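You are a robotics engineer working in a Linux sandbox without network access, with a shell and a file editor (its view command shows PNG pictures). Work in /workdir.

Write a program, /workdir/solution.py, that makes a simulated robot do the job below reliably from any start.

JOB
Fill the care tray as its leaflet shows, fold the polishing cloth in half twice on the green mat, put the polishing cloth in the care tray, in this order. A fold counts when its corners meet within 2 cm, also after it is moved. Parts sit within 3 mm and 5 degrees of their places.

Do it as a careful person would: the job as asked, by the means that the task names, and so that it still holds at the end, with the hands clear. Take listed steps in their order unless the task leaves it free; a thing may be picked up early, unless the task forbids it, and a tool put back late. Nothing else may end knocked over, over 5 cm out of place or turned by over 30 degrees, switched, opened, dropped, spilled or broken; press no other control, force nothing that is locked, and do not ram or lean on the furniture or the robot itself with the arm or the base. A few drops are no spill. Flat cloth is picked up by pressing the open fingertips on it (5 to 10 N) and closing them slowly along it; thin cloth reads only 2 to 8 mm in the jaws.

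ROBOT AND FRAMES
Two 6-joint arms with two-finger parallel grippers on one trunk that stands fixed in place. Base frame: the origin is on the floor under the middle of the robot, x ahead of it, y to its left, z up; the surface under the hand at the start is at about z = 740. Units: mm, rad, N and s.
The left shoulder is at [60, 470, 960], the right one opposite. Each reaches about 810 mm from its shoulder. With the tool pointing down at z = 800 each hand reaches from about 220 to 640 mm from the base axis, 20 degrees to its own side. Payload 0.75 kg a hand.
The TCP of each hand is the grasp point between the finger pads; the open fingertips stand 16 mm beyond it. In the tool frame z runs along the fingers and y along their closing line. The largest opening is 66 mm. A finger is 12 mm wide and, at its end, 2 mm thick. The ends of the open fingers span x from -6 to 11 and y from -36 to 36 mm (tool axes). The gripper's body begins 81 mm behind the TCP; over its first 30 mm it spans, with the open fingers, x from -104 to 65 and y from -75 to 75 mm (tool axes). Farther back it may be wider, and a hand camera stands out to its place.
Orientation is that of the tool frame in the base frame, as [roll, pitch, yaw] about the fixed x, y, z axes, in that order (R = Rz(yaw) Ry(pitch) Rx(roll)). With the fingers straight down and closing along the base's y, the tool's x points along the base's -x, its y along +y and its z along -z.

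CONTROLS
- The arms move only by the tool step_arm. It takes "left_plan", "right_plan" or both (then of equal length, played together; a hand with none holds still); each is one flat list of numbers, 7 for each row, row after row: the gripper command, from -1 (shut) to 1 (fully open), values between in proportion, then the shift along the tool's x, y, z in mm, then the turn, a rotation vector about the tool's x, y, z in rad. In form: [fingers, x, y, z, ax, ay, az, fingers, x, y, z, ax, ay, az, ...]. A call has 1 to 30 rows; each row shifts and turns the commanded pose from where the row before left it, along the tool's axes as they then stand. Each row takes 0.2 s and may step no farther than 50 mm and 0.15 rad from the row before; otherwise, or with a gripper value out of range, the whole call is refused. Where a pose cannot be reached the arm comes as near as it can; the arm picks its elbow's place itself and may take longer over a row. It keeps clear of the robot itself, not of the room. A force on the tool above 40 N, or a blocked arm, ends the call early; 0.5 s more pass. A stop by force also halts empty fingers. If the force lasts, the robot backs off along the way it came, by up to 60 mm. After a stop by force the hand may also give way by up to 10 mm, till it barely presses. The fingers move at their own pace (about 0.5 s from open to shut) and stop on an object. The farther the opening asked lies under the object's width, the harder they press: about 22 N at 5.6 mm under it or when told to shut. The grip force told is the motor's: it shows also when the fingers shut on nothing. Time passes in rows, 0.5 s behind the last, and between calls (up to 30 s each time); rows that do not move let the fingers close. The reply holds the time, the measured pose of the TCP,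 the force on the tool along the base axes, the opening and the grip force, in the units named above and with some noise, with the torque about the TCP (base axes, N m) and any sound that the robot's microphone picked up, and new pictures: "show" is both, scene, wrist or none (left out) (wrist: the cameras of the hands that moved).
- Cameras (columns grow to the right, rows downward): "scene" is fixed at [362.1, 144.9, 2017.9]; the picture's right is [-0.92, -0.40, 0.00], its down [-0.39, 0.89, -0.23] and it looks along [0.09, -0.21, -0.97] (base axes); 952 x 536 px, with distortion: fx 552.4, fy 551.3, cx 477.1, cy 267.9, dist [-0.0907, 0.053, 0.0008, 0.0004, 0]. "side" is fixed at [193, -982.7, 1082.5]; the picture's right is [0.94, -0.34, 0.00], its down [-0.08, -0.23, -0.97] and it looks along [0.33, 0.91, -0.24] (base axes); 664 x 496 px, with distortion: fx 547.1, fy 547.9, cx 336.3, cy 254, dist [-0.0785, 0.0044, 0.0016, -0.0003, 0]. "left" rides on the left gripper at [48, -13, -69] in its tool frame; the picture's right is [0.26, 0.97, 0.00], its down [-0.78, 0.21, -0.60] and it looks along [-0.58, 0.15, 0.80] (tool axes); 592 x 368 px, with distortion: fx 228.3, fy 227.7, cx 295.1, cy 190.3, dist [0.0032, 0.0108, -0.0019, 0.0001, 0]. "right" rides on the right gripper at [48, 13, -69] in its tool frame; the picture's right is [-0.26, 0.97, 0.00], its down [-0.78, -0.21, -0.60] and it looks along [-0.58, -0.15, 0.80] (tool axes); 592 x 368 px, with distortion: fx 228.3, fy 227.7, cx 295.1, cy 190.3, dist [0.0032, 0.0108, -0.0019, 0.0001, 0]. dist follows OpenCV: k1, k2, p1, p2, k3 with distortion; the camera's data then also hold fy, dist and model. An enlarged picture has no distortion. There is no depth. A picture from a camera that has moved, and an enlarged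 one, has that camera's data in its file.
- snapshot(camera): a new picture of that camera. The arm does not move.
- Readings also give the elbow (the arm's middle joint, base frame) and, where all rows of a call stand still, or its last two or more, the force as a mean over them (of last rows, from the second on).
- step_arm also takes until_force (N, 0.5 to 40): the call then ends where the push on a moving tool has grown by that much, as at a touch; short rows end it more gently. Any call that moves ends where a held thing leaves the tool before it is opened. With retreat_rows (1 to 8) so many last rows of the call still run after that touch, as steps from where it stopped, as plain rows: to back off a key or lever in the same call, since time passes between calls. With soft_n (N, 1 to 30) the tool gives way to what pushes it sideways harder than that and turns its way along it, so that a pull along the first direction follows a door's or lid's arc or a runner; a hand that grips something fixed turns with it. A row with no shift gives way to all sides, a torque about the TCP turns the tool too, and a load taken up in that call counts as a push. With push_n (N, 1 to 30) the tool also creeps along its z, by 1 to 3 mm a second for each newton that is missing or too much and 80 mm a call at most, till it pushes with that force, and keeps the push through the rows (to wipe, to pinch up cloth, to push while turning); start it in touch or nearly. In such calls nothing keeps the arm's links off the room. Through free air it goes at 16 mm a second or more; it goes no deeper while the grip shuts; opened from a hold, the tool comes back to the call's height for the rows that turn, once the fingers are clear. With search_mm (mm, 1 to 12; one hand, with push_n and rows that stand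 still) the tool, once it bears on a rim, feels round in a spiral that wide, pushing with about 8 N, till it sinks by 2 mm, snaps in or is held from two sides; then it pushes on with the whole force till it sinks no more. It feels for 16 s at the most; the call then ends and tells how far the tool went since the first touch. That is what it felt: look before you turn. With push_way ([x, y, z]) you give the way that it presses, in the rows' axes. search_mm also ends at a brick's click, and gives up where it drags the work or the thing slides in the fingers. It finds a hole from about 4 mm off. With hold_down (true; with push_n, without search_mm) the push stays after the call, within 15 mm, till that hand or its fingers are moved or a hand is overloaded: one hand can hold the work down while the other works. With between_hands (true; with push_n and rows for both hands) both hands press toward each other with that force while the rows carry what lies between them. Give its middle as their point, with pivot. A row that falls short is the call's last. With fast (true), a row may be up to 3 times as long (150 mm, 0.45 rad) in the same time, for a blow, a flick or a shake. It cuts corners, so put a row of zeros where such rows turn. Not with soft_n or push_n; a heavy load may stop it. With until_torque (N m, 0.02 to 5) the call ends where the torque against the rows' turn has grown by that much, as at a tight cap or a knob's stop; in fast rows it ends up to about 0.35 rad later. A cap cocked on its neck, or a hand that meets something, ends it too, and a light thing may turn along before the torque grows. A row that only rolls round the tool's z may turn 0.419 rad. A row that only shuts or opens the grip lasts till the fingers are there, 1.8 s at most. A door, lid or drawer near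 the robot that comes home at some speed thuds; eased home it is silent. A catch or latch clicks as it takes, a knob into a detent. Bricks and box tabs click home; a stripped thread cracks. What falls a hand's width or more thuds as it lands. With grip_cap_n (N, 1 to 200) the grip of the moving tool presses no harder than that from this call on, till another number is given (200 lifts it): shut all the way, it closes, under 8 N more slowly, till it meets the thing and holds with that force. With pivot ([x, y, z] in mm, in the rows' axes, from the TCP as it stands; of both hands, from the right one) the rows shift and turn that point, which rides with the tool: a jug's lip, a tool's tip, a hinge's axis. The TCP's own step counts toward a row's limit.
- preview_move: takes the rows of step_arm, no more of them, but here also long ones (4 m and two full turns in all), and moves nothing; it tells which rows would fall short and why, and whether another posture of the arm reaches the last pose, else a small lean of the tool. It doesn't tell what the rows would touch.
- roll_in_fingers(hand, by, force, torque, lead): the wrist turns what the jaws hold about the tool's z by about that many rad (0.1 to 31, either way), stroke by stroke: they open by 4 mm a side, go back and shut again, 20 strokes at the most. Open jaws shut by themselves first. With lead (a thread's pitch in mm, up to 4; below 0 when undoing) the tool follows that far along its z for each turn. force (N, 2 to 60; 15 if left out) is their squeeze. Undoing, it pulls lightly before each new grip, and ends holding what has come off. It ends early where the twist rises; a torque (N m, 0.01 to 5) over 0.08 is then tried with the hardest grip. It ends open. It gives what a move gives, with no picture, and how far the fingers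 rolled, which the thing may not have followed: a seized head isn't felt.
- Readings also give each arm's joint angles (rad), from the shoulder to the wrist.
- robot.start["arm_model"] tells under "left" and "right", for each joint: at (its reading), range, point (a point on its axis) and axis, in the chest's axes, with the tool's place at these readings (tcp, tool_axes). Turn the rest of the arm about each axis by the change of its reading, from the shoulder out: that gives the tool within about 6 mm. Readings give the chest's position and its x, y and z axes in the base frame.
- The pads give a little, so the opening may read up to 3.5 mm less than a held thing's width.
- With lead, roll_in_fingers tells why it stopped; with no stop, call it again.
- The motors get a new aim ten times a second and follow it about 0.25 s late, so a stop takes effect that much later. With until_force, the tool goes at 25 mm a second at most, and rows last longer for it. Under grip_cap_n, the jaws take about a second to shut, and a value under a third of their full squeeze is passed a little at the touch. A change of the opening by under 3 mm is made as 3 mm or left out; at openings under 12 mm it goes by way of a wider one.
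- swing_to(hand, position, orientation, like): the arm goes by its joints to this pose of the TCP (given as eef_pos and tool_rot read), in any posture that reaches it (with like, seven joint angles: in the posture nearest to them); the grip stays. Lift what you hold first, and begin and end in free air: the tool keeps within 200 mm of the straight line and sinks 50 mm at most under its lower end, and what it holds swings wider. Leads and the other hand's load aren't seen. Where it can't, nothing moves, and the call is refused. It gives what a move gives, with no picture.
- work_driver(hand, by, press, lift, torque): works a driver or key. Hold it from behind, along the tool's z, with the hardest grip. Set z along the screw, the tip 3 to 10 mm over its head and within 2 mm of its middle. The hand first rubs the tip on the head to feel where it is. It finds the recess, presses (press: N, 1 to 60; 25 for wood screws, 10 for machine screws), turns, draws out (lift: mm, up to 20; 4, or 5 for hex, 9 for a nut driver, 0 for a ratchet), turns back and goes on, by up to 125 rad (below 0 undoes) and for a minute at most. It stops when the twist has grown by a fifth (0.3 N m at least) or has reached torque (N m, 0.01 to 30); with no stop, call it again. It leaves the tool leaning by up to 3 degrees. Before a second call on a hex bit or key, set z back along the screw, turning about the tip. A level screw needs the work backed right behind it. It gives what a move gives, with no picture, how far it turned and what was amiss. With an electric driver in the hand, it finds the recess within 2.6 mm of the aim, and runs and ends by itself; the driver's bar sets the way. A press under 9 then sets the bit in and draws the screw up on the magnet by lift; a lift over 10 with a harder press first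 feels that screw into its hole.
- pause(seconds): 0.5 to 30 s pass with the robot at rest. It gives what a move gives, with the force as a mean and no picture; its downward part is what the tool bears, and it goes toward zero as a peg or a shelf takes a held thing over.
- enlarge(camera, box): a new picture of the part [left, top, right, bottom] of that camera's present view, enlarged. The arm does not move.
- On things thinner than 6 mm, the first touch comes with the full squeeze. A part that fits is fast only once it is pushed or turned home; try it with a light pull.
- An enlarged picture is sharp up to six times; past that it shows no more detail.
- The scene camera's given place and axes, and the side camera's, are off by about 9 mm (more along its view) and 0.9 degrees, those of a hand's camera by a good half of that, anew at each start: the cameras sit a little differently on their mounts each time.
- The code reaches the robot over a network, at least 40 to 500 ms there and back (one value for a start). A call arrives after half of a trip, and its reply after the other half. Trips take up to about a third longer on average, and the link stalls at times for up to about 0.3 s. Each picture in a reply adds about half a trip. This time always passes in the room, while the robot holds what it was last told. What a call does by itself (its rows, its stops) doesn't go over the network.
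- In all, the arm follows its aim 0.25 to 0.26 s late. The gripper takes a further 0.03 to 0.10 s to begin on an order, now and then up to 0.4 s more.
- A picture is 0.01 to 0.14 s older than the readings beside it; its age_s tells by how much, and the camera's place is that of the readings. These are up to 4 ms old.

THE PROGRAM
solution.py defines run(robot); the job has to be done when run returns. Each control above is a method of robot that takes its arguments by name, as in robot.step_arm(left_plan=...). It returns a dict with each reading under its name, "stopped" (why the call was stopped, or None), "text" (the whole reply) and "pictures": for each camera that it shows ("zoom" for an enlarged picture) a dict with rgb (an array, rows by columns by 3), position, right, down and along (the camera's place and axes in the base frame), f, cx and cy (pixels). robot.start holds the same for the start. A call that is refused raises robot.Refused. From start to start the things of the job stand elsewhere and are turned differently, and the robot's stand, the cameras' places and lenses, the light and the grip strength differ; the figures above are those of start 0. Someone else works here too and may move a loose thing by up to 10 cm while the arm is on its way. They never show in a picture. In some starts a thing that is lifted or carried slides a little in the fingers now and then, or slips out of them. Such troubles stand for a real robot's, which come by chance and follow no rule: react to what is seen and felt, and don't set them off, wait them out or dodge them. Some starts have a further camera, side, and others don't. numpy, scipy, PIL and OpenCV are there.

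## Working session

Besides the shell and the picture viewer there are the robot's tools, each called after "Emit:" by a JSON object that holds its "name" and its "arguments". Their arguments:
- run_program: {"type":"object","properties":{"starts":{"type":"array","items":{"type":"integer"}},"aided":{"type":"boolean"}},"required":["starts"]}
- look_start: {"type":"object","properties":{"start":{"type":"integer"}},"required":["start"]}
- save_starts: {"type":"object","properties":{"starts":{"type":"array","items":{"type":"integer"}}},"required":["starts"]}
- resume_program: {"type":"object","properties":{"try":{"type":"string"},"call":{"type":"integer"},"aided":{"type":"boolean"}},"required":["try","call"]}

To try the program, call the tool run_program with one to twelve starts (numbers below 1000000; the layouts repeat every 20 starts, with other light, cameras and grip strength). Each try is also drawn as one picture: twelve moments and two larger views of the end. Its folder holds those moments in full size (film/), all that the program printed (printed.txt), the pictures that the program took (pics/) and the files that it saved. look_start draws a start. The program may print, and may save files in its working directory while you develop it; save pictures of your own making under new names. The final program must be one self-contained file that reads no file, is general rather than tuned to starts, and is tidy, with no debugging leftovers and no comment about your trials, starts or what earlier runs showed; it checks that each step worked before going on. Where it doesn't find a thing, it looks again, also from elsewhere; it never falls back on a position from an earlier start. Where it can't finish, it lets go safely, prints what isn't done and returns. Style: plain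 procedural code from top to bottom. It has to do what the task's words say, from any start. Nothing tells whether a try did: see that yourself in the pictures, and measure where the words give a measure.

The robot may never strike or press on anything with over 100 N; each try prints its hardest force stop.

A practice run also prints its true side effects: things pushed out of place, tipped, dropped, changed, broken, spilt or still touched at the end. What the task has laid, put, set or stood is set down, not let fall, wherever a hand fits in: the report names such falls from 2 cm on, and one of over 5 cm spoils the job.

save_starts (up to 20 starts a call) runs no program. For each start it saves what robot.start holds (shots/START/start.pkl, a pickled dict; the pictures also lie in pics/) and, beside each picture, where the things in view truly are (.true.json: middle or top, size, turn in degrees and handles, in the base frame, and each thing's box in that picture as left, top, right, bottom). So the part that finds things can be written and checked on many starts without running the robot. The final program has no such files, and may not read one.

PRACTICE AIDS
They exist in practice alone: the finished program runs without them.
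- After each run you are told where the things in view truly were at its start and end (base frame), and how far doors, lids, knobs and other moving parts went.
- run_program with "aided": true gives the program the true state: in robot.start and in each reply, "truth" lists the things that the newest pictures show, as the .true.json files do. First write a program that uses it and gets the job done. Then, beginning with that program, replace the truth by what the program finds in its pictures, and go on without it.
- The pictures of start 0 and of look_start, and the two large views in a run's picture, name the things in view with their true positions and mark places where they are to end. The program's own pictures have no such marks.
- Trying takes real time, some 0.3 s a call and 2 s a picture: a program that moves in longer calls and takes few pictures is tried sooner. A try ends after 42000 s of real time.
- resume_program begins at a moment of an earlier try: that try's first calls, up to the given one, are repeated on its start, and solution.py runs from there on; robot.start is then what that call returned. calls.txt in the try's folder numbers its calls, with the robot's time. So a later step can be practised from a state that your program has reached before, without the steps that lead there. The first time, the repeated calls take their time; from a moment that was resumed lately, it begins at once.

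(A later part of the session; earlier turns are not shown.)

```bash
cd /workdir && cat s2_eye.py s3_survey.py
```

```text
# ---------------------------------------------------------------- cameras

def make_view(picture, name):
    """A picture with its lens, in log colours. Its pose has the axes right, down and along."""
    axes = squared_up(np.array([picture["right"], picture["down"], picture["along"]]).T)
    rgb = np.ascontiguousarray(picture["rgb"][:, :, :3])
    log = np.log(cv2.GaussianBlur(rgb.astype(np.float32), (0, 0), 0.7) + 12)
    red, green, blue = np.moveaxis(log, -1, 0)
    return SimpleNamespace(
        name=name, told=frame(picture["position"], axes), pose=None, joints=None,
        focal=np.array([picture["f"], picture.get("fy", picture["f"])]), centre=np.array([picture["cx"], picture["cy"]]),
        dist=np.array(picture.get("dist", np.zeros(5)), float), rgb=rgb, hidden=np.zeros(rgb.shape[:2], bool),
        log=log, likeness={}, tint=np.stack([0.6 * green, red - green, blue - green], -1))


def project(view, points):
    local = (np.asarray(points, float) - view.pose[:3, 3]) @ view.pose[:3, :3]
    x, y = np.moveaxis(local[..., :2] / np.maximum(local[..., 2:], 1e-3), -1, 0)
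    k1, k2, p1, p2, k3 = view.dist
    r = np.minimum(x * x + y * y, 4)
    stretch = 1 + r * (k1 + r * (k2 + r * k3))
    bent = [x * stretch + 2 * p1 * x * y + p2 * (r + 2 * x * x), y * stretch + 2 * p2 * x * y + p1 * (r + 2 * y * y)]
    return np.stack(bent, -1) * view.focal + view.centre


def sample(image, pixels):
    """The image's values at these pixels; NaN outside it."""
    flat = np.clip(pixels, -9, 9999).astype(np.float32).reshape(-1, 2)
    padded = np.resize(flat, (len(flat) // 1000 + 1, 1000, 2))
    values = cv2.remap(image.astype(np.float32, copy=False), padded, None, cv2.INTER_LINEAR,
                       borderMode=cv2.BORDER_CONSTANT, borderValue=(np.nan,) * 4)
    return values.reshape((-1,) + image.shape[2:])[:len(flat)].reshape(pixels.shape[:-1] + image.shape[2:])


def hide(view, points, margin=2):
    """Mark the pixels that a convex body with these corners covers."""
    local = (points - view.pose[:3, 3]) @ view.pose[:3, :3]
    near, far = points[local[:, 2] < 5], points[local[:, 2] >= 5]
    if len(far) < 3:
        return
    share = (local[local[:, 2] >= 5, 2] - 5)[:, None] / (local[local[:, 2] >= 5, 2][:, None] - local[local[:, 2] < 5, 2])
    cut = (far[:, None] + share[..., None] * (near - far[:, None])).reshape(-1, 3)
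    outline = cv2.convexHull(np.clip(project(view, np.vstack([far, cut])), -2e4, 2e4).round().astype(np.int32))
    mask = cv2.fillConvexPoly(np.zeros(view.hidden.shape, np.uint8), outline, 1)
    view.hidden |= cv2.dilate(mask, np.ones((2 * margin + 1,) * 2, np.uint8)) > 0


def finger_blocks(gap):
    """The corners of the convex pieces of both fingers, in the tip frame."""
    levels = [(0, -5, 5, 0, 2), (-43, -22, 15, 4.5, 23), (-52, -26, 21, 5, 27), (-64, -30, 24, 6, 27), (-97, -25, 15, 8, 27)]
    rings = [np.array([(x, gap / 2 + y, z) for x in level[:2] for y in level[2:]]) for z, *level in levels]
    return [np.vstack(pair) * [1, side, 1] for side in (1, -1) for pair in zip(rings, rings[1:])]


def place_view(w, view):
    if view.name == "scene":
        view.pose = nudged(view.told, w.state[SCENE])
    else:
        view.pose = true_pose(w, view.name, view.joints) @ w.arms[view.name].lens


def loosen(w, hand, kept):
    """Keep only this share of the arm's passing error, which the model of its joints leaves out."""
    slack = np.arange(UNKNOWNS)[ARM[hand]][18:]
    w.state[slack] *= kept
    w.spread[slack] *= kept
    w.spread[:, slack] *= kept
    w.spread[slack, slack] += (1 - kept ** 2) * SLACK_SPREAD ** 2


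def look(w, name, around=None):
    """A new picture from that camera; enlarged on the points `around`, if given."""
    if around is None:
        view = make_view(call(w, "snapshot", camera=name)["pictures"][name], name)
    else:
        whole = w.lenses[name]
        whole.joints = None
        place_view(w, whole)
        pixels, size = project(whole, around), np.array(whole.rgb.shape[1::-1])
        half = size / 2 * np.clip((np.ptp(pixels, axis=0) / size).max(), 1 / 6, 0.9)
        middle = np.clip((pixels.min(0) + pixels.max(0)) / 2, half, size - half)
        box = [float(value) for value in np.r_[middle - half, middle + half]]
        view = make_view(call(w, "enlarge", camera=name, box=box)["pictures"]["zoom"], name)
    if name == "scene":
        place_view(w, view)
        return view
    arm, view.joints = w.arms[name], read_joints(w, name)
    pose = chain(arm, view.joints)[0]
    if arm.last_look is not None:
        travel = difference(pose, arm.last_look)
        loosen(w, name, np.exp(-np.linalg.norm(travel[:3]) / 150 - np.linalg.norm(travel[3:]) - 0.01))
    arm.last_look = pose
    place_view(w, view)
    for block in finger_blocks(w.reading[name + "_finger_gap"]):
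        hide(view, carry(view.pose @ np.linalg.inv(arm.lens), block), int(2 + view.focal[0] / 200))
    return view


# ---------------------------------------------------------------- edges
# An outline is an array of rows: a point on an edge, the way along the edge, the way inward.

def straight(start, end, inward, count):
    start, end = np.array(start, float), np.array(end, float)
    points = start + (end - start) * ((np.arange(count) + 1) / (count + 1))[:, None]
    return np.stack(np.broadcast_arrays(points, unit(end - start), np.array(inward, float)), 1)


def oblong(middle, half, count):
    corners = np.array(middle, float) + np.array([(1, 1, 0), (-1, 1, 0), (-1, -1, 0), (1, -1, 0)]) * [*half, 0]
    return np.vstack([straight(a, b, np.cross(UP, unit(b - a)), count) for a, b in zip(corners, np.roll(corners, -1, 0))])


def ring(middle, radius, count):
    outward = np.array([heading(angle) for angle in np.arange(count) * 2 * np.pi / count])
    return np.stack([middle + radius * outward, np.cross(UP, outward), -outward], 1)


def carry_outline(pose, outline):
    return outline @ pose[:3, :3].T + np.array([1, 0, 0])[:, None] * pose[:3, 3]


def find_edges(view, shade, outline, reach, least):
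    """Search across an outline for the largest rise of `shade` toward its inside.

    A shade of several channels is searched for the largest change. Returns the pixels found,
    the normals there, and which rows were found and which could be seen at all."""
    points = outline[:, 0]
    pixels = project(view, points)
    along = unit(project(view, points + 0.1 * outline[:, 1]) - pixels)
    normals = along[:, ::-1] * [-1, 1]
    normals *= np.sign(((project(view, points + 0.1 * outline[:, 2]) - pixels) * normals).sum(1))[:, None]
    width = 4 + int(min(reach, 16) / 4)
    offsets = np.arange(-int(2 * reach) - width, int(2 * reach) + width + 1) / 2
    line = pixels[:, None] + offsets[:, None] * normals[:, None]
    masked = np.where(view.hidden.reshape(view.hidden.shape + (1,) * (shade.ndim - 2)), np.float32(np.nan), shade)
    profile = sum(sample(masked, line + k * along[:, None]) for k in (-1, 0, 1)) / 3
    taps = np.arange(-width, width + 1)
    kernel = taps * np.exp(-2.0 * (taps / width) ** 2)
    rise = np.lib.stride_tricks.sliding_window_view(profile, len(kernel), axis=1) @ (kernel / kernel[taps > 0].sum())
    rise = np.nan_to_num(np.linalg.norm(rise, axis=2) if rise.ndim == 3 else rise, nan=-9)
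    rows, best = np.arange(len(points)), np.clip(rise.argmax(1), 1, rise.shape[1] - 2)
    before, peak, after = (rise[rows, best + k] for k in (-1, 0, 1))
    visible = (rise[:, rise.shape[1] // 2] > -9) & ((points - view.pose[:3, 3]) @ view.pose[:3, 2] > 20)
    found = (peak > least) & (peak >= np.maximum(before, after)) & (np.minimum(before, after) > -9)
    across = offsets[best + width] + 0.25 * (before - after) / np.minimum(before - 2 * peak + after, -1e-9) * found
    return pixels + across[:, None] * normals, normals, found, visible


def edge_slopes(view, points, normals):
    """How many pixels an edge moves across itself for each mm that its point moves."""
    pixels = project(view, points)
    return np.stack([((project(view, points + 0.1 * axis) - pixels) * normals).sum(1) for axis in np.eye(3)], 1) * 10


def twist_slopes(slopes, points, origin):
    return np.hstack([slopes, np.cross(points - origin, slopes)])


def robust_step(slopes, misses, scale, stiffness, offset):
    """One Gauss-Newton step that gives little weight to large misses, and the new stiffness."""
    weights = 1 / (1 + (misses / scale) ** 2) ** 2 / max(scale, 0.8) ** 2
    stiffer = stiffness + slopes.T @ (slopes * weights[:, None])
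    return np.linalg.solve(stiffer, slopes.T @ (weights * misses) - stiffness @ offset), stiffer


def reaches(first):
    """Search widths in pixels, shrinking from the first one."""
    return [first * 0.6 ** k for k in range(12) if first * 0.6 ** k > 3] + [3, 2]


# ---------------------------------------------------------------- calibration on mat and tray

def bench_z(w):
    return w.state[2]


def mat_pose(w):
    return frame(w.state[:3], turn(UP * w.state[3]))


def tray_pose(w):
    return frame([*w.state[4:6], bench_z(w)], turn(UP * w.state[6]))


def hole_pose(w, name):
    """The pose of that part when it sits in its hole."""
    return tray_pose(w) @ frame((*PARTS[name]["hole"], INSERT_TOP - HOLE_DEPTH))


def hole_outline(name):
    part = PARTS[name]
    middle = np.array([*part["hole"], INSERT_TOP])
    if "box" in part:
        return oblong(middle, np.add(part["box"], CLEARANCE), 6)
    return ring(middle, part["width"] / 2 + CLEARANCE, 12 + round(part["width"] / 2))


def rim_outline(eye):
    """Where the tray's red walls end, for a camera at `eye` in the tray's frame."""
    foot, top = (oblong(UP * height, TRAY_HALF, 30) for height in (0, TRAY_TOP))
    inner = oblong(UP * TRAY_TOP, np.subtract(TRAY_HALF, TRAY_WALL), 30) * [[1], [1], [-1]]
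    facing = ((eye - top[:, 0]) * top[:, 2]).sum(1) < 0
    return np.vstack([foot[facing], inner[facing], top[~facing]])


def landmark_edges(w, view, kind, reach):
    """The found edges of the mat, the tray's rim or its empty holes: points, pixels, normals, number in sight."""
    red, green, blue = np.moveaxis(view.log, -1, 0)
    if kind == "mat":
        outline = carry_outline(mat_pose(w), oblong(UP * MAT_TOP, MAT_HALF, 60))
        outline = outline[unit(view.pose[:3, 3] - outline[:, 0])[:, 2] > 0.42]
        shade = np.where(red - blue > 0.25, np.float32(np.nan), green - 0.3 * red - 0.7 * blue)
    elif kind == "rim":
        outline = carry_outline(tray_pose(w), rim_outline(carry(np.linalg.inv(tray_pose(w)), view.pose[:3, 3])))
        shade = red - green
    else:
        outline = carry_outline(tray_pose(w), np.vstack([hole_outline(name) for name in PARTS if name not in w.seated]))
        shade = -(red + green) / 2
    pixels, normals, found, visible = find_edges(view, shade, outline, reach, 0.05)
    return outline[found, 0], pixels[found], normals[found], visible.sum()


def calibrate(w, view, kinds, reach):
    """Refine the unknowns on one picture. Keeps them as they were if its edges do not fit."""
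    before, stiffness = w.state.copy(), np.linalg.inv(w.spread)
    for width in reaches(reach):
        edges = [landmark_edges(w, view, kind, width) for kind in kinds]
        local = [carry(np.linalg.inv(mat_pose(w) if kind == "mat" else tray_pose(w)), found[0])
                 for kind, found in zip(kinds, edges)]
        for scale in (width, width / 2, width / 3):
            rows, misses = [], []
            for kind, own, (_, pixels, normals, _) in zip(kinds, local, edges):
                pose = mat_pose(w) if kind == "mat" else tray_pose(w)
                points = carry(pose, own)
                slopes, row = edge_slopes(view, points, normals), np.zeros((len(points), UNKNOWNS))
                row[:, [0, 1, 2, 3] if kind == "mat" else [4, 5, 2, 6]] = \
                    twist_slopes(slopes, points, pose[:3, 3])[:, [0, 1, 2, 5]]
                if view.name == "scene":
                    row[:, SCENE] = -twist_slopes(slopes, points, view.pose[:3, 3])
                else:
                    tip = (view.pose @ np.linalg.inv(w.arms[view.name].lens))[:3, 3]
                    row[:, ARM[view.name]] = -twist_slopes(slopes, points, tip) @ error_twists(w, view.name, view.joints)
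                rows.append(row)
                misses.append(((pixels - project(view, points)) * normals).sum(1))
            misses = np.concatenate(misses)
            step, stiffer = robust_step(np.vstack(rows), misses, scale, stiffness, w.state - before)
            w.state = w.state + step
            place_view(w, view)
    good, visible = (np.abs(misses) < (1.6 if "rim" in kinds else 0.9)).sum(), sum(found[3] for found in edges)
    if good < 12 or good < 0.5 * visible:
        w.state = before
        place_view(w, view)
        return False
    w.spread = np.linalg.inv(stiffer)
    w.parts.update({name: hole_pose(w, name) for name in w.seated})
    return True


def find_lens(w, hand):
    """Find where the hand's camera sits from the open fingertips, seen against a bright ground."""
    arm, outline = w.arms[hand], []
    for side in (1, -1):
        y = w.reading[hand + "_finger_gap"] / 2
        outline += [straight((5, y * side, 0), (-5, y * side, 0), (0, 0.3 * side, -1), 14),
                    straight((5, (y + 1.8) * side, 0), (7.6, (y + 7.6) * side, -13), (-1, 0, 0), 14),
                    straight((-5, y * side, 0), (-9.8, (y + 1.4) * side, -13), (0, side, 0), 14)]
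    outline, told = np.vstack(outline), arm.lens
    view = look(w, hand, carry(true_pose(w, hand), [(x, y, 0) for x in (-28, 28) for y in (-58, 58)]))
    view.hidden[:] = False
    view.pose = told
    shade = np.exp(view.log[..., 0]) / -255
    shifts = np.mgrid[-21:22:1.5, -21:22:1.5, -21:22:1.5].reshape(3, -1).T
    inward = unit(np.cross(outline[:, 0] - told[:3, 3], outline[:, 1]))
    inward *= 1.2 * np.sign((inward * outline[:, 2]).sum(1))[:, None]
    contrast = np.nan_to_num(sample(shade, project(view, outline[:, 0] + inward - shifts[:, None]))
                             - sample(shade, project(view, outline[:, 0] - inward - shifts[:, None])))
    view.pose = shifted(told, shifts[np.minimum(contrast, 0.3).sum(1).argmax()])
    stiffness = np.diag(1 / np.r_[[7.0] * 3, np.radians([0.35] * 3)] ** 2)
    for width in reaches(9):
        pixels, normals, found, _ = find_edges(view, shade, outline, width, 0.08)
        points, pixels, normals = outline[found, 0], pixels[found], normals[found]
        for scale in (width, width / 2):
            misses = ((pixels - project(view, points)) * normals).sum(1)
            slopes = -twist_slopes(edge_slopes(view, points, normals), points, view.pose[:3, 3])
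            view.pose = nudged(view.pose, robust_step(slopes, misses, scale, stiffness, difference(view.pose, told))[0])
    if (np.abs(misses) < 1).sum() < 0.7 * len(outline):
        return False
    arm.lens = view.pose
    return True


# ---------------------------------------------------------------- finding the bench

def begin(robot):
    """Everything that the program knows: the arms, the cameras, and the unknowns with their spread."""
    start = robot.start
    w = SimpleNamespace(robot=robot, reading=start, arms={hand: make_arm(start, hand) for hand in HANDS},
                        lenses={name: make_view(start["pictures"][name], name) for name in ("scene",) + HANDS},
                        state=np.zeros(UNKNOWNS), seated=[], parts={}, casts={}, misses=[])
    arm_spread = np.r_[np.radians([1.2, 1.0, 1.0, 2.0, 2.0, 2.0, 0.4, 0.4, 0.4]), [1.5] * 6, np.radians([0.5] * 3), SLACK_SPREAD]
    w.spread = np.diag(np.r_[40, 40, 2, 0.1, 40, 40, 0.1, [8] * 3, np.radians([0.8] * 3), arm_spread, arm_spread] ** 2)
    w.state[2] = BENCH_Z
    for hand in HANDS:
        w.arms[hand].lens = np.linalg.inv(read_pose(w, hand)) @ w.lenses[hand].told
    return w


def ground_grid(middle, half, step, height):
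    """Points of a level grid: rows run along x, columns along y."""
    xs, ys = (np.arange(-half[k], half[k] + step / 2, step) + middle[k] for k in (0, 1))
    return np.stack(np.broadcast_arrays(xs[:, None], ys[None], float(height)), -1)


def colours_at(view, points):
    """Log colours at these points; NaN where they are hidden or out of the picture."""
    return sample(np.where(view.hidden[..., None], np.float32(np.nan), view.log), project(view, points))


def against_mat(w, view, points):
    """The log red, green and blue at these points, balanced so that the mat would be grey."""
    return np.moveaxis(colours_at(view, points) - w.casts[view.name][[1, 0, 2]] * [1, 0, 1], -1, 0)


def is_cloth(w, view, points):
    red, green, blue = against_mat(w, view, points)
    return (green - blue > 0.38) & (np.abs(red - green - 0.31) < 0.2)


def largest_patch(mask):
    labels, count = ndimage.label(mask)
    return labels == 1 + np.bincount(labels.ravel())[1:].argmax() if count else mask


def find_mat(w, view):
    grid = ground_grid((500, 0), (400, 700), 4, bench_z(w))
    colours = colours_at(view, grid)
    red, green, blue = np.moveaxis(ndimage.uniform_filter(np.nan_to_num(colours), (3, 3, 1)), -1, 0)
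    patch = 2 * green - red - blue > 0.17
    patch = largest_patch(ndimage.binary_opening(ndimage.binary_closing(patch, iterations=2), iterations=5))
    if patch.sum() * 16 < 2.8 * np.prod(MAT_HALF):
        return False
    middle, _, angle = cv2.minAreaRect(grid[patch][:, :2].astype(np.float32))
    w.state[[0, 1, 3]] = *middle, wrap(np.radians(angle), np.pi / 2)
    found = calibrate(w, view, ["mat"], 8)
    learn_cast(w, view)
    return found


def find_tray(w, view):
    """Match the tray's red rim, tan insert and white bay."""
    step, best = 4, (0, None, None)
    grid = ground_grid((480, -250), (450, 650), step, bench_z(w) + INSERT_TOP)
    red, green, blue = np.nan_to_num(against_mat(w, view, grid))
    seen = np.stack([red - green > 0.4, (red - blue > 0.32) & (red - green < 0.43) & (green - blue < 0.4),
                     (np.abs(red - blue - 0.1) < 0.16) & (green > np.median(green[green > 0]) + 0.5)], -1).astype(np.float32)
    local = ground_grid((0, 0), (200, 200), step, 0)
    for yaw in np.radians(np.arange(-180, 180, 5)):
        x, y, _ = np.moveaxis(local @ turn(UP * yaw), -1, 0)
        inset = np.minimum(TRAY_HALF[0] - np.abs(x), TRAY_HALF[1] - np.abs(y))
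        zones = np.stack([(inset > -3) & (inset < 9), (inset > 9) & (x < -50), (inset > 14) & (x > -40)], -1)
        match = cv2.matchTemplate(seen, (zones / zones.sum((0, 1))).astype(np.float32), cv2.TM_CCORR)
        if match.max() > best[0]:
            best = match.max(), np.add(np.unravel_index(match.argmax(), match.shape), len(local) // 2), yaw
    if best[0] < 1.7:
        return False
    before = w.state.copy(), w.spread.copy()
    w.state[4:7] = *grid[tuple(best[1])][:2], best[2]
    w.spread[TRAY], w.spread[:, TRAY] = 0, 0
    if follow_tray(w, 8.0):
        return True
    w.state, w.spread = before
    return False


def follow_tray(w, doubt=3.0):
    """Fit the tray's rim in an enlarged picture, allowing for a shift of about that many mm."""
    w.spread[TRAY, TRAY] += np.diag([doubt, doubt, doubt / 130]) ** 2
    view = look(w, "scene", carry(tray_pose(w), oblong(UP * TRAY_TOP, np.add(TRAY_HALF, 25), 2)[:, 0]))
    return calibrate(w, view, ["rim"], (doubt + 3) * pixels_per_mm(view, tray_pose(w)[:3, 3]))


def track_tray(w):
    """Make sure of the tray where it was, or else find it anew."""
    before = w.state[4:6].copy()
    followed = follow_tray(w)
    return followed and np.linalg.norm(w.state[4:6] - before) < 2.5 or find_tray(w, look(w, "scene")) or followed


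def go_high(w, hand, goal, height=170.0, stride=40.0):
    """Go to a pose by way of free air above the things on the bench."""
    here, level = true_pose(w, hand), bench_z(w) + height
    path = [shifted(pose, UP * (level - pose[2, 3])) for pose in (here, goal) if pose[2, 3] < level - 5]
    return glide(w, {hand: path + [goal]}, stride)


def calibrate_arm(w, hand):
    """Look at the fingertips over the cloth, then at the mat and tray from several postures."""
    side, arm = SIDE[hand], w.arms[hand]

    def over_mat(x, y, height, yaw, lean, side_lean=0):
        axes = hand_axes(*np.radians([-side * yaw, lean, side * side_lean]))
        return frame(carry(mat_pose(w), (x, side * y, height)), axes)

    for x, y, lean in [(-80, 40, 12), (-60, 60, 22), (-110, 20, 25), (-90, 80, 30), (-100, 0, 35)]:
        if within_reach(w, hand, over_mat(x, y, 90, 35, lean)):
            go_high(w, hand, over_mat(x, y, 90, 35, lean))
            if find_lens(w, hand):
                break
    else:
        raise Stuck(f"the {hand} fingertips could not be made out")
    postures = [(-170, 90, 150, 0, 0), (-140, 40, 110, 50, 15), (-170, 110, 210, -20, 10, 10), (-110, 200, 150, 80, 0),
                (-190, 260, 170, 25, -5, -10), (-60, 300, 160, 120, -5), (-40, 200, 170, 35, 22), (-200, 330, 150, 55, 8),
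                (-150, 230, 150, -15, 0), (-10, 330, 190, 75, 5, -15)]
    fitted = 0
    for posture in postures:
        if within_reach(w, hand, over_mat(*posture)):
            go_high(w, hand, over_mat(*posture), 140)
            kinds = ["mat", "holes"] if hand == "right" and fitted >= 2 else ["mat"]
            view = look(w, hand)
            fitted += calibrate(w, view, kinds, [36, 14, 8, 5][min(fitted, 3)])
            if fitted == 2:
                learn_cast(w, view)
    if fitted < 4:
        raise Stuck(f"the {hand} camera could not make out the mat")


def survey(w):
    glide(w, {hand: [park_pose(w, hand)] for hand in HANDS}, 45, {hand: OPEN for hand in HANDS})
    for finder, thing in ((find_mat, "green mat"), (find_tray, "care tray")):
        for attempt in range(4):
            if finder(w, look(w, "scene")):
                break
            aside = np.array([-40.0, 40.0, 20.0]) * (attempt + 1)
            glide(w, {hand: [shifted(park_pose(w, hand), aside * [1, SIDE[hand], 1])] for hand in HANDS})
        else:
            raise Stuck(f"the {thing} was not found")
    for hand in HANDS:
        calibrate_arm(w, hand)
        go_high(w, hand, park_pose(w, hand))
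```

```bash
cd /workdir && cat s6_cloth.py s7_run.py
```

```text
# ---------------------------------------------------------------- seeing the cloth

def cloth_points(w, view, middle, half, step):
    """The points of a level grid that the cloth covers in this picture."""
    grid = ground_grid(middle, half, step, bench_z(w) + CLOTH_TOP)
    patch = ndimage.binary_opening(is_cloth(w, view, grid), np.ones((3, 3)))
    return grid[ndimage.binary_fill_holes(largest_patch(ndimage.binary_closing(patch, iterations=round(5 / step))))]


def cloth_outline(w, middle, half):
    """The corners of the cloth within this part of the bench (near left, near right, far right, far left), and its points."""
    points = cloth_points(w, look(w, "scene", ground_grid(middle, half, 20, middle[2]).reshape(-1, 3)), middle, half, 0.7)
    if len(points) < 3000:
        raise Setback("the cloth was not found")
    yaw = wrap(np.radians(cv2.minAreaRect(points[:, :2].astype(np.float32))[2]), np.pi / 2)
    corners = np.array([points[(points @ heading(yaw + np.radians(angle))).argmax()] for angle in (135, -135, -45, 45)])
    note('   cloth', carry(np.linalg.inv(mat_pose(w)), corners)[:, :2].round().astype(int).tolist(), 'area', round(len(points) * 0.49 / 100))
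    return corners, points


def see_cloth(w):
    """Find the whole cloth, with both hands out of the way."""
    for hand in HANDS:
        park(w, hand)
    points = cloth_points(w, look(w, "scene"), mat_pose(w)[:3, 3], (350, 600), 3)
    if len(points) < 300:
        raise Setback("the cloth was not found")
    return cloth_outline(w, (points.min(0) + points.max(0)) / 2, np.ptp(points, axis=0)[:2] / 2 + 25)


def cloth_shape(w, corners, points):
    """How far the work on the cloth has come, going by its outline."""
    share = len(points) * 0.7 ** 2 / CLOTH_SIZE ** 2
    width, depth = (np.linalg.norm(corners[[0, 2]] - corners[others], axis=1).mean() / CLOTH_SIZE for others in ([1, 3], [3, 1]))
    in_tray = carry(np.linalg.inv(tray_pose(w)), points)
    if share > 0.8:
        return "flat"
    if 0.4 < share < 0.6 and width > 0.88 and depth < 0.62:
        return "folded once"
    if 0.18 < share < 0.34 and max(width, depth) < 0.65:
        inside = (np.abs(in_tray[:, :2]) < np.add(TRAY_HALF, 3)).all(1) & (in_tray[:, 0] > INSERT_END - 10)
        return "in the tray" if inside.mean() > 0.97 else "folded twice"
    return "rumpled"


def check_unmoved(w, points):
    """Make sure that no cloth shows outside the place where it was seen."""
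    grid = ground_grid((points.min(0) + points.max(0)) / 2, np.ptp(points, axis=0)[:2] / 2 + 50, 2, points[0, 2])
    yellow = grid[ndimage.binary_opening(is_cloth(w, look(w, "scene", grid[::10, ::10].reshape(-1, 3)), grid), np.ones((3, 3)))]
    outside = (cKDTree(points[::7]).query(yellow)[0] > 7).sum() * 2 ** 2
    note('   outside', outside)
    if outside > 600:
        raise Setback("the cloth has been moved")


def on_outline(points, spot, inward):
    """This spot, moved along `inward` onto the mat at the cloth's outermost edge."""
    near = points[np.abs((points - spot) @ np.cross(UP, inward)) < 10]
    return spot + inward * ((near - spot) @ inward).min() + UP * (MAT_TOP - CLOTH_TOP)


# ---------------------------------------------------------------- gripping the cloth

def can_follow(w, hand, poses, gap):
    """Whether the arm can pass through these poses with the hand's body clear of everything."""
    points = hand_points(gap)
    body = points[points[:, 2] < -20]
    way = [nudged(a, difference(b, a) * share) for a, b in zip(poses, poses[1:]) for share in np.linspace(0, 1, 2 + int(np.linalg.norm(difference(b, a)[:3]) / 15))]
    return (within_reach(w, hand, poses[0]) and all(reach_to_spare(w, hand, pose, True) > 12 for pose in way)
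            and all(room_around(w, carry(pose, body)) > 7 for pose in way[::2]))


def pressing(w, hand, force):
    """The options for pressing down, and a little toward the shoulder, or the soft arm would skid outward."""
    pose = true_pose(w, hand)
    way = unit(-UP - 0.45 * heading(bearing(pose[:3, 3] - w.arms[hand].shoulder))) @ pose[:3, :3]
    return dict(push_n=force, push_way=[float(value) for value in way])


def hover(w, hand, pose, opening):
    w.arms[hand].gap, above = opening, shifted(pose, UP * 18)
    if np.linalg.norm(difference(above, true_pose(w, hand))[:3]) > 8:
        travel(w, hand, above)


def land(w, hand, pose):
    """Bring the hovering fingertips down on this pose till they touch, and again if they are off it."""
    aim = pose
    for attempt in range(4):
        if attempt:
            glide(w, {hand: [shifted(true_pose(w, hand), UP * 35), shifted(aim, UP * 18)]}, 8)
        glide(w, {hand: [shifted(aim, UP * 7)]}, 4)
        glide(w, {hand: [shifted(aim, -UP * 5)]}, 3, until_force=4)
        miss = (true_pose(w, hand) - pose)[:3, 3] * [1, 1, 0]
        note('   land', hand, (miss @ pose[:3, :2]).round(1))
        if (np.abs(miss @ pose[:3, :2]) < (3.5, 2.2)).all():
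            return
        aim = shifted(aim, -0.6 * miss)


def shut_on_cloth(w, hand, thickest, force):
    """Ease the push, so that the fingers can slide, and shut them fully. Returns whether they hold cloth as they should."""
    arm = w.arms[hand]
    note('   closed', w.reading[hand + "_finger_gap"], round(w.reading[hand + '_finger_force']))
    waiting = w.reading[hand + "_finger_gap"] * (w.reading[hand + "_finger_force"] < 5)
    set_gap(w, {hand: [waiting] * 3 + [0, 0]}, **pressing(w, hand, force))
    if w.reading[hand + "_finger_force"] < 15:
        note('   weak', w.reading[hand + "_finger_gap"], w.reading[hand + "_finger_force"])
        set_gap(w, {hand: [w.reading[hand + "_finger_gap"] + 4.5, 0, 0]})
    note('   shut', w.reading[hand + "_finger_gap"], round(w.reading[hand + '_finger_force']))
    if not 1.2 < w.reading[hand + "_finger_gap"] < thickest:
        set_gap(w, {hand: [30, 30]})
        return False
    arm.load, arm.trail = w.reading[hand + "_finger_gap"], [true_pose(w, hand)]
    return True


def pinch(w, hand, pose):
    """Press the open fingertips on flat cloth and close them slowly along it."""
    for opening in PINCH_OPENINGS:
        hover(w, hand, pose, opening)
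        land(w, hand, pose)
        gaps = [*closing(opening, 10.5)] + [0, 0] * (_start_no() % 2 == 0)
        play(w, {hand: [true_pose(w, hand)] * len(gaps)}, {hand: gaps}, **pressing(w, hand, 9.0))
        if shut_on_cloth(w, hand, 5.5, 1.0):
            _ridge(w, hand)
            return
    raise Setback(f"the {hand} hand did not get the cloth")


def fingertips(w, hand, inward):
    """The outer and the inner fingertip."""
    tips = carry(true_pose(w, hand), [(0, side * w.reading[hand + "_finger_gap"] / 2, 0) for side in (1, -1)])
    return tips[np.argsort(tips @ inward)]


def rocked(pin, inward, axes, gap, climb):
    """The pose with the inner fingertip at `pin`, and by `climb` higher than the outer one."""
    tilt = turn(np.cross(inward, UP) * np.arcsin(climb / gap))
    return frame(pin - tilt @ inward * gap / 2, tilt @ axes)


def closing(first, last):
    """Openings from the first to the last, in steps that the gripper does not leave out."""
    return np.linspace(first, last, 1 + int((first - last) / 3.3))


def rock(w, hand, inward, floor, steps, force, shut=False):
    """While pressing, close toward the inner fingertip, with the outer one at the height `floor`.

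    A step gives the opening, how much higher the inner tip is, and how far it is aimed inward.
    Returns the height at which the outer tip ends."""
    outer, inner = fingertips(w, hand, inward)
    level = turn(np.cross(UP, inward) * np.arcsin(unit(inner - outer)[2])) @ true_pose(w, hand)[:3, :3]
    track = [rocked(np.r_[inner[:2], floor + climb] + inward * ahead, inward, level, gap, climb) for gap, climb, ahead in steps]
    play(w, {hand: track + track[-1:] * 2 * shut}, {hand: [step[0] for step in steps] + [0, 0] * shut}, **pressing(w, hand, force))
    return fingertips(w, hand, inward)[0, 2]


def scoop_pose(edge, inward, axes, layers, opening):
    """The pose in which a scoop at this point of the lowest layer's edge begins, with the inner fingertip down."""
    return rocked(edge + inward * (SCOOP_DEPTH + 3.5) + UP * LAYER * layers, inward, axes, opening, LAYER * layers - 2.5)


def scoop(w, hand, points, edge, inward, axes, layers, opening):
    """Take all layers at their edge, and lift it a little.

    The inner fingertip feels how thick they are. The outer one slides along the mat up to them.
    Then the inner one pins them, so that they rise into a ridge, and comes off before the fingers shut on that."""
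    hover(w, hand, scoop_pose(edge, inward, axes, layers, opening), opening)
    check_unmoved(w, points)
    land(w, hand, scoop_pose(edge, inward, axes, layers, opening))
    where = lambda tag: note('  ', tag, ((fingertips(w, hand, inward) - edge) @ inward).round(1), (fingertips(w, hand, inward)[:, 2] - bench_z(w) - MAT_TOP).round(1), w.reading[hand + '_force'][2]) or _close(w, hand)
    set_gap(w, {hand: [opening] * 5}, **pressing(w, hand, 3.5))
    where('felt')
    top, thick, clear = fingertips(w, hand, inward)[1, 2], LAYER * layers, 6.0
    floor = rock(w, hand, inward, top - thick, [(gap, clear, 0) for gap in [*closing(opening, SCOOP_DEPTH), SCOOP_DEPTH]], 3.5)
    thick, slack = np.clip(top - floor, 0.6 * thick, 1.6 * thick), 0.3 * layers - 0.8
    where(f'jog {top - floor:.1f}')
    lack = np.clip(SCOOP_DEPTH - (fingertips(w, hand, inward)[1] - edge) @ inward, -5, 4)
    lack *= abs(lack) > 1.5
    gaps = [SCOOP_DEPTH + 2 * lack] * 2 + list(closing(SCOOP_DEPTH + 2 * lack, 14.6)) + [14.6]
    steps = [(gap, thick + np.interp(gap, (14.6, 18, 25), (2.5, 0.9 + slack, slack)), lack + np.clip(1.5 * k - 3, 0, 3)) for k, gap in enumerate(gaps)]
    rock(w, hand, inward, floor, [(gaps[0], clear, lack)] + steps, 9.0, shut=True)
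    where('swept')
    if not shut_on_cloth(w, hand, 8.6, 2.5):
        raise Setback(f"the {hand} hand did not get the cloth")
    _close(w, hand)
    glide(w, {hand: [shifted(true_pose(w, hand), UP * 15 + inward * 4)]}, 8)
    note('   lifted', w.reading[hand + '_finger_gap'], round(w.reading[hand + '_finger_force']))


def release(w, paths, opening):
    """Open the fingers only a little, so that the layers stay, and take them away through these poses."""
    set_gap(w, {hand: np.linspace(opening / 2.7, opening, 4) for hand in paths})
    glide(w, paths, 12)


def put_cloth_back(w):
    """Each hand that still holds the cloth goes back the way that it came, and lets go."""
    holders = [hand for hand in HANDS if w.arms[hand].load and not w.arms[hand].holds]
    if holders:
        count = min(len(w.arms[hand].trail) for hand in holders)
        try:
            glide(w, {hand: w.arms[hand].trail[:0:-1][:count - 1] + [shifted(w.arms[hand].trail[0], UP * 5)] for hand in holders}, 12)
        finally:
            release(w, {hand: [true_pose(w, hand) @ frame(UP * -40)] for hand in holders}, 26)


# ---------------------------------------------------------------- folding

def first_way(w, hand, grip, half, offset):
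    """The price of the least leaning poses by which a hand takes its end of the middle line to the front, and these."""
    side = SIDE[hand]
    for price, first, last in sorted((abs(first - 20) + abs(last - 20) + abs(first - last), first, last)
                                     for first in range(16, 45, 4) for last in range(4, 29, 4)):
        poses = [mat_pose(w) @ frame(offset + (x, side * (half - ease), z), turn([0, -np.radians(tilt), 0]) @ hand_axes(
            -side * np.pi / 2, np.radians(np.interp(x, (-60, 10), (last, first))))) for x, z, tilt, ease in FIRST_FOLD]
        poses = [grip @ frame(0, turn([0, -np.radians(first), 0]))] + poses[:-1] + [poses[-2] @ frame(UP * -35), poses[-1]]
        if can_follow(w, hand, poses, 30):
            return price, poses
    return np.inf, None


def plan_first_fold(w, corners):
    """Each hand's poses for the first fold, placed so that the later steps are within reach too."""
    middles = {"left": corners[[0, 3]].mean(0), "right": corners[[1, 2]].mean(0)}
    across, leftward = unit(middles["left"] - middles["right"]), mat_pose(w)[:3, 1]
    size = np.linalg.norm(corners[[0, 1]] - corners[[3, 2]], axis=1).mean()
    grips = {hand: frame(middles[hand] - side * PINCH_INSET * across, hand_axes(bearing(-side * across))) for hand, side in SIDE.items()}
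    best = (np.inf, None)
    for shift in (10, 20, 0, -10, -20):
        offset = np.array([max(-10, NEAREST_CREASE - w.state[0] - FIRST_FOLD[-2][0]), shift, 0])
        middle = carry(mat_pose(w), offset + (FIRST_FOLD[-2][0] + 56, 0, MAT_TOP))
        later = second_way(w, middle + leftward * 144, -leftward, 288)[0] + 2 * np.degrees(stowing_way(w, middle - leftward * 144, leftward, 0, SCOOP_OPENING)[0])
        if later < best[0]:
            ways = {hand: first_way(w, hand, grips[hand], size / 2 - PINCH_INSET + 5, offset) for hand in HANDS}
            price = later + sum(price for price, _ in ways.values()) + abs(shift - 14) / 2
            note('   plan', offset, round(later, 1), [price for price, _ in ways.values()])
            best = min(best, (price, {hand: poses for hand, (_, poses) in ways.items()}), key=lambda plan: plan[0])
    if best[1] is None:
        raise Stuck("the cloth is out of reach")
    return best[1]


def fold_first(w, corners, points):
    """Pinch both ends of the middle line, lift till the halves hang together, and lay them down toward the robot."""
    ways = plan_first_fold(w, corners)
    for hand in HANDS:
        hover(w, hand, ways[hand][0], PINCH_OPENINGS[0])
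    check_unmoved(w, points)
    for hand in HANDS:
        pinch(w, hand, ways[hand][0])
    glide(w, {hand: [shifted(true_pose(w, hand), UP * 90), ways[hand][1]] for hand in HANDS}, 15)
    note('   hang', np.linalg.norm((true_pose(w, 'left') - true_pose(w, 'right'))[:3, 3]).round(1), [w.reading[h + k] for h in HANDS for k in ('_finger_gap', '_finger_force')])
    _hang(w)
    glide(w, {hand: ways[hand][1:6] for hand in HANDS}, 12)
    glide(w, {hand: ways[hand][6:7] for hand in HANDS})
    release(w, {hand: [true_pose(w, hand) @ frame(UP * -35), ways[hand][-1]] for hand in HANDS}, 22)


def folding_poses(w, goal, inward, lean, tilt):
    """Poses that carry the gripped edge over to the point `goal` of the other one. The last two unroll the hem."""
    steps = [(243, 40, 0.15), (203, 78, 0.35), (153, 105, 0.55), (100, 72, 0.8), (48, 18, 1), (27, 38, 1), (12, 53, 1)]
    return [frame(goal - back * inward + UP * z, hand_axes(bearing(inward) + np.pi / 2, *np.radians([lean, -tilt * share])))
            for back, z, share in steps]


def second_way(w, edge, inward, length):
    """The best way to fold this edge of the strip over: its price, hand, lean, tilt, and how far the strip is first pulled back."""
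    ways = [(1.5 * lean + abs(tilt + 12) + pull / 10, hand, lean, tilt, pull) for lean in (0, 6, 12, 18, 24, 30)
            for hand, tilts, pulls in (("left", range(0, 37, 6), (0, 30, 60, 90)), ("right", (-12, 0, 12), (0,))) for tilt in tilts for pull in pulls]
    for price, hand, lean, tilt, pull in sorted(ways):
        first = scoop_pose(edge, inward, hand_axes(bearing(inward) + np.pi / 2, np.radians(lean)), 2, SCOOP_OPENING)
        last = rocked(edge + inward * 40, inward, hand_axes(bearing(inward) + np.pi / 2, np.radians(lean)), 14.6, 4.5)
        goal = edge + (length - pull) * inward
        swept = carry(frame(edge - inward * pull + UP * 10, first[:3, :3]), [(x, 0, 0) for x in range(-80, 81, 20)])
        if (within_reach(w, "right", frame(goal, hand_axes(0.0))) or not pull) and (not pull or room_around(w, swept) > 10) and can_follow(
                w, hand, [first, last] + folding_poses(w, goal, inward, lean, tilt), 50):
            return price, hand, lean, tilt, pull
    return np.inf, None, 0, 0, 0


def fold_second(w, corners, points):
    """Scoop up the middle of the left edge, both layers, and carry it over to the right one."""
    inward = unit(corners[2] - corners[3])
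    edge, goal = on_outline(points, corners[[0, 3]].mean(0), inward), on_outline(points, corners[[1, 2]].mean(0), -inward)
    _, hand, lean, tilt, pull = second_way(w, edge, inward, (goal - edge) @ inward)
    if hand is None:
        raise Stuck("the folded cloth is out of reach")
    note('fold 2:', hand, 'lean', lean, 'tilt', tilt, 'pull', pull, 'length', round((goal - edge) @ inward))
    scoop(w, hand, points, edge, inward, hand_axes(bearing(inward) + np.pi / 2, np.radians(lean)), 2, SCOOP_OPENING)
    aside = (true_pose(w, hand)[:3, 3] - edge) @ np.cross(UP, inward)
    if pull:
        glide(w, {hand: [shifted(true_pose(w, hand), -inward * pull - UP * 3)]}, 10)
        corners, points = cloth_outline(w, goal - inward * (pull + 40), (100, 90))
        inward = unit((corners[[1, 2]].mean(0) + aside * np.cross(UP, inward) - true_pose(w, hand)[:3, 3]) * [1, 1, 0])
        before, goal = goal, on_outline(points, corners[[1, 2]].mean(0), -inward)
        note('   pulled', (goal - before).round(), 'yaw', np.degrees(bearing(inward)).round(1), 'taut', ((goal - true_pose(w, hand)[:3, 3]) @ inward).round(1)); _judge(w, 'FOLD1')
    w.lower_edge = goal, -inward
    poses = folding_poses(w, goal + aside * np.cross(UP, inward), inward, lean, tilt)
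    glide(w, {hand: poses[:-2]}, 12)
    note('   laid', (true_pose(w, hand) - poses[-3])[:3, 3].round(), w.reading[hand + '_finger_gap'])
    set_gap(w, {hand: np.linspace(12, 32, 4)})
    glide(w, {hand: poses[-2:]}, 12)


def stowing_way(w, edge, inward, aside, opening):
    """The least lean with which the right hand can take the folded cloth to the bay, and its poses."""
    yaw = bearing(inward) - np.pi / 2
    lifts = [(45, 45, 12), (65, 100, 15), (60, 160, 15)]
    steps = [(55, 160, 15), (58, 112, 17), (26, 80, 20), (-12, 56, 22), (-46, 38, 22)]
    for lean in np.radians([0, 6, 12, 18, 24, 30, 38]):
        poses = [scoop_pose(edge, inward, hand_axes(yaw, lean), 4, opening)] + [
            frame(edge + along * inward + UP * z, hand_axes(yaw, lean, np.radians(tilt))) for along, z, tilt in lifts] + [
            tray_pose(w) @ frame((BAY_MIDDLE[0] + aside, y, TRAY_FLOOR + z), hand_axes(0, lean, np.radians(tilt))) for y, z, tilt in steps]
        if can_follow(w, "right", poses[:4], opening) and can_follow(w, "right", poses[3:], 32):
            return lean, poses
    return np.inf, None


def stow_cloth(w, corners, points):
    """Scoop up all four layers at their open side, let them hang over the bay and lay them down in it."""
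    hand, (edge, inward) = "right", w.lower_edge
    overhang = (edge - on_outline(points, edge, inward)) @ inward if np.linalg.norm(edge + 75 * inward - corners.mean(0)) < 25 else np.inf
    if not -4 < overhang < 30:
        inward = unit(corners[[0, 3]].mean(0) - corners[[1, 2]].mean(0))
        edge, overhang = on_outline(points, corners[[1, 2]].mean(0), inward), 0.0
    opening, aside = min(OPEN, SCOOP_OPENING + max(0, overhang - 3)), (edge - corners.mean(0)) @ np.cross(inward, UP)
    see_tray(w)
    lean, poses = stowing_way(w, edge, inward, aside, opening)
    if poses is None:
        raise Stuck("the folded cloth is out of reach")
    note('carry: lean', np.degrees(lean).round(), 'overhang', round(overhang, 1))
    planned = tray_pose(w)
    scoop(w, hand, points, edge, inward, hand_axes(bearing(inward) - np.pi / 2, lean), 4, opening)
    glide(w, {hand: poses[1:4]}, 15)
    track_tray(w)
    note('   tray', difference(tray_pose(w), planned)[[0, 1, 5]] * [1, 1, 57])
    poses = [tray_pose(w) @ np.linalg.inv(planned) @ pose for pose in poses]
    glide(w, {hand: poses[4:5]}, 15)
    note('   over', w.reading[hand + '_finger_gap'])
    glide(w, {hand: poses[5:]}, 10)
    release(w, {hand: [true_pose(w, hand) @ frame(UP * -60)]}, 32)


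def change_cloth(w, work, before, after):
    """Do this work on the cloth, if it has the shape for it, and see what has come of it."""
    corners, points = see_cloth(w)
    if cloth_shape(w, corners, points) == before:
        try:
            work(w, corners, points)
        finally:
            put_cloth_back(w)
        corners, points = see_cloth(w)
    shape = cloth_shape(w, corners, points)
    _judge(w, {'folded once': 'FOLD1', 'folded twice': 'FOLD2', 'in the tray': 'BAY'}[after])
    if shape == before:
        raise Setback(f"the cloth is still {before}")
    if shape != after:
        raise Stuck(f"the cloth is {shape} instead of {after}")
# ---------------------------------------------------------------- the job

def persist(w, step, *arguments, tries=8):
    """Repeat a step after each setback, that often at the most."""
    for attempt in range(tries):
        try:
            for hand in HANDS if attempt else ():
                rise(w, hand, 130)
            return step(w, *arguments)
        except Setback as setback:
            print(f"Trying again: {setback}.")
            note('SETBACK', setback, len(w.robot.log))
    raise Stuck(f"a step failed {tries} times")


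def clear_hands(w):
    """Set down what a hand still holds, and take both hands away."""
    for hand in HANDS:
        name = w.arms[hand].holds
        if name:
            set_down(w, hand, standing_places(name, relay_spot(w, name)))
        park(w, hand)


def run(robot):
    w = begin(robot)
    steps = [("finding the mat and the tray", survey)]
    steps += [(f"putting the {name} in the tray", bring_to_tray, name) for name in PARTS]
    steps += [("folding the cloth once", change_cloth, fold_first, "flat", "folded once"),
              ("folding it a second time", change_cloth, fold_second, "folded once", "folded twice"),
              ("putting it in the tray", change_cloth, stow_cloth, "folded twice", "in the tray")]
    for index, (_, *step) in enumerate(steps):
        try:
            persist(w, *step)
        except (Stuck, robot.Refused) as trouble:
            print(f"Stopped: {trouble}. Not done: {', '.join(step[0] for step in steps[index:])}.")
            try:
                persist(w, clear_hands, tries=3)
            except (Stuck, robot.Refused) as trouble:
                print(f"The hands could not be taken away: {trouble}.")
            return
    print("The parts and the folded cloth are in the tray.")
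```

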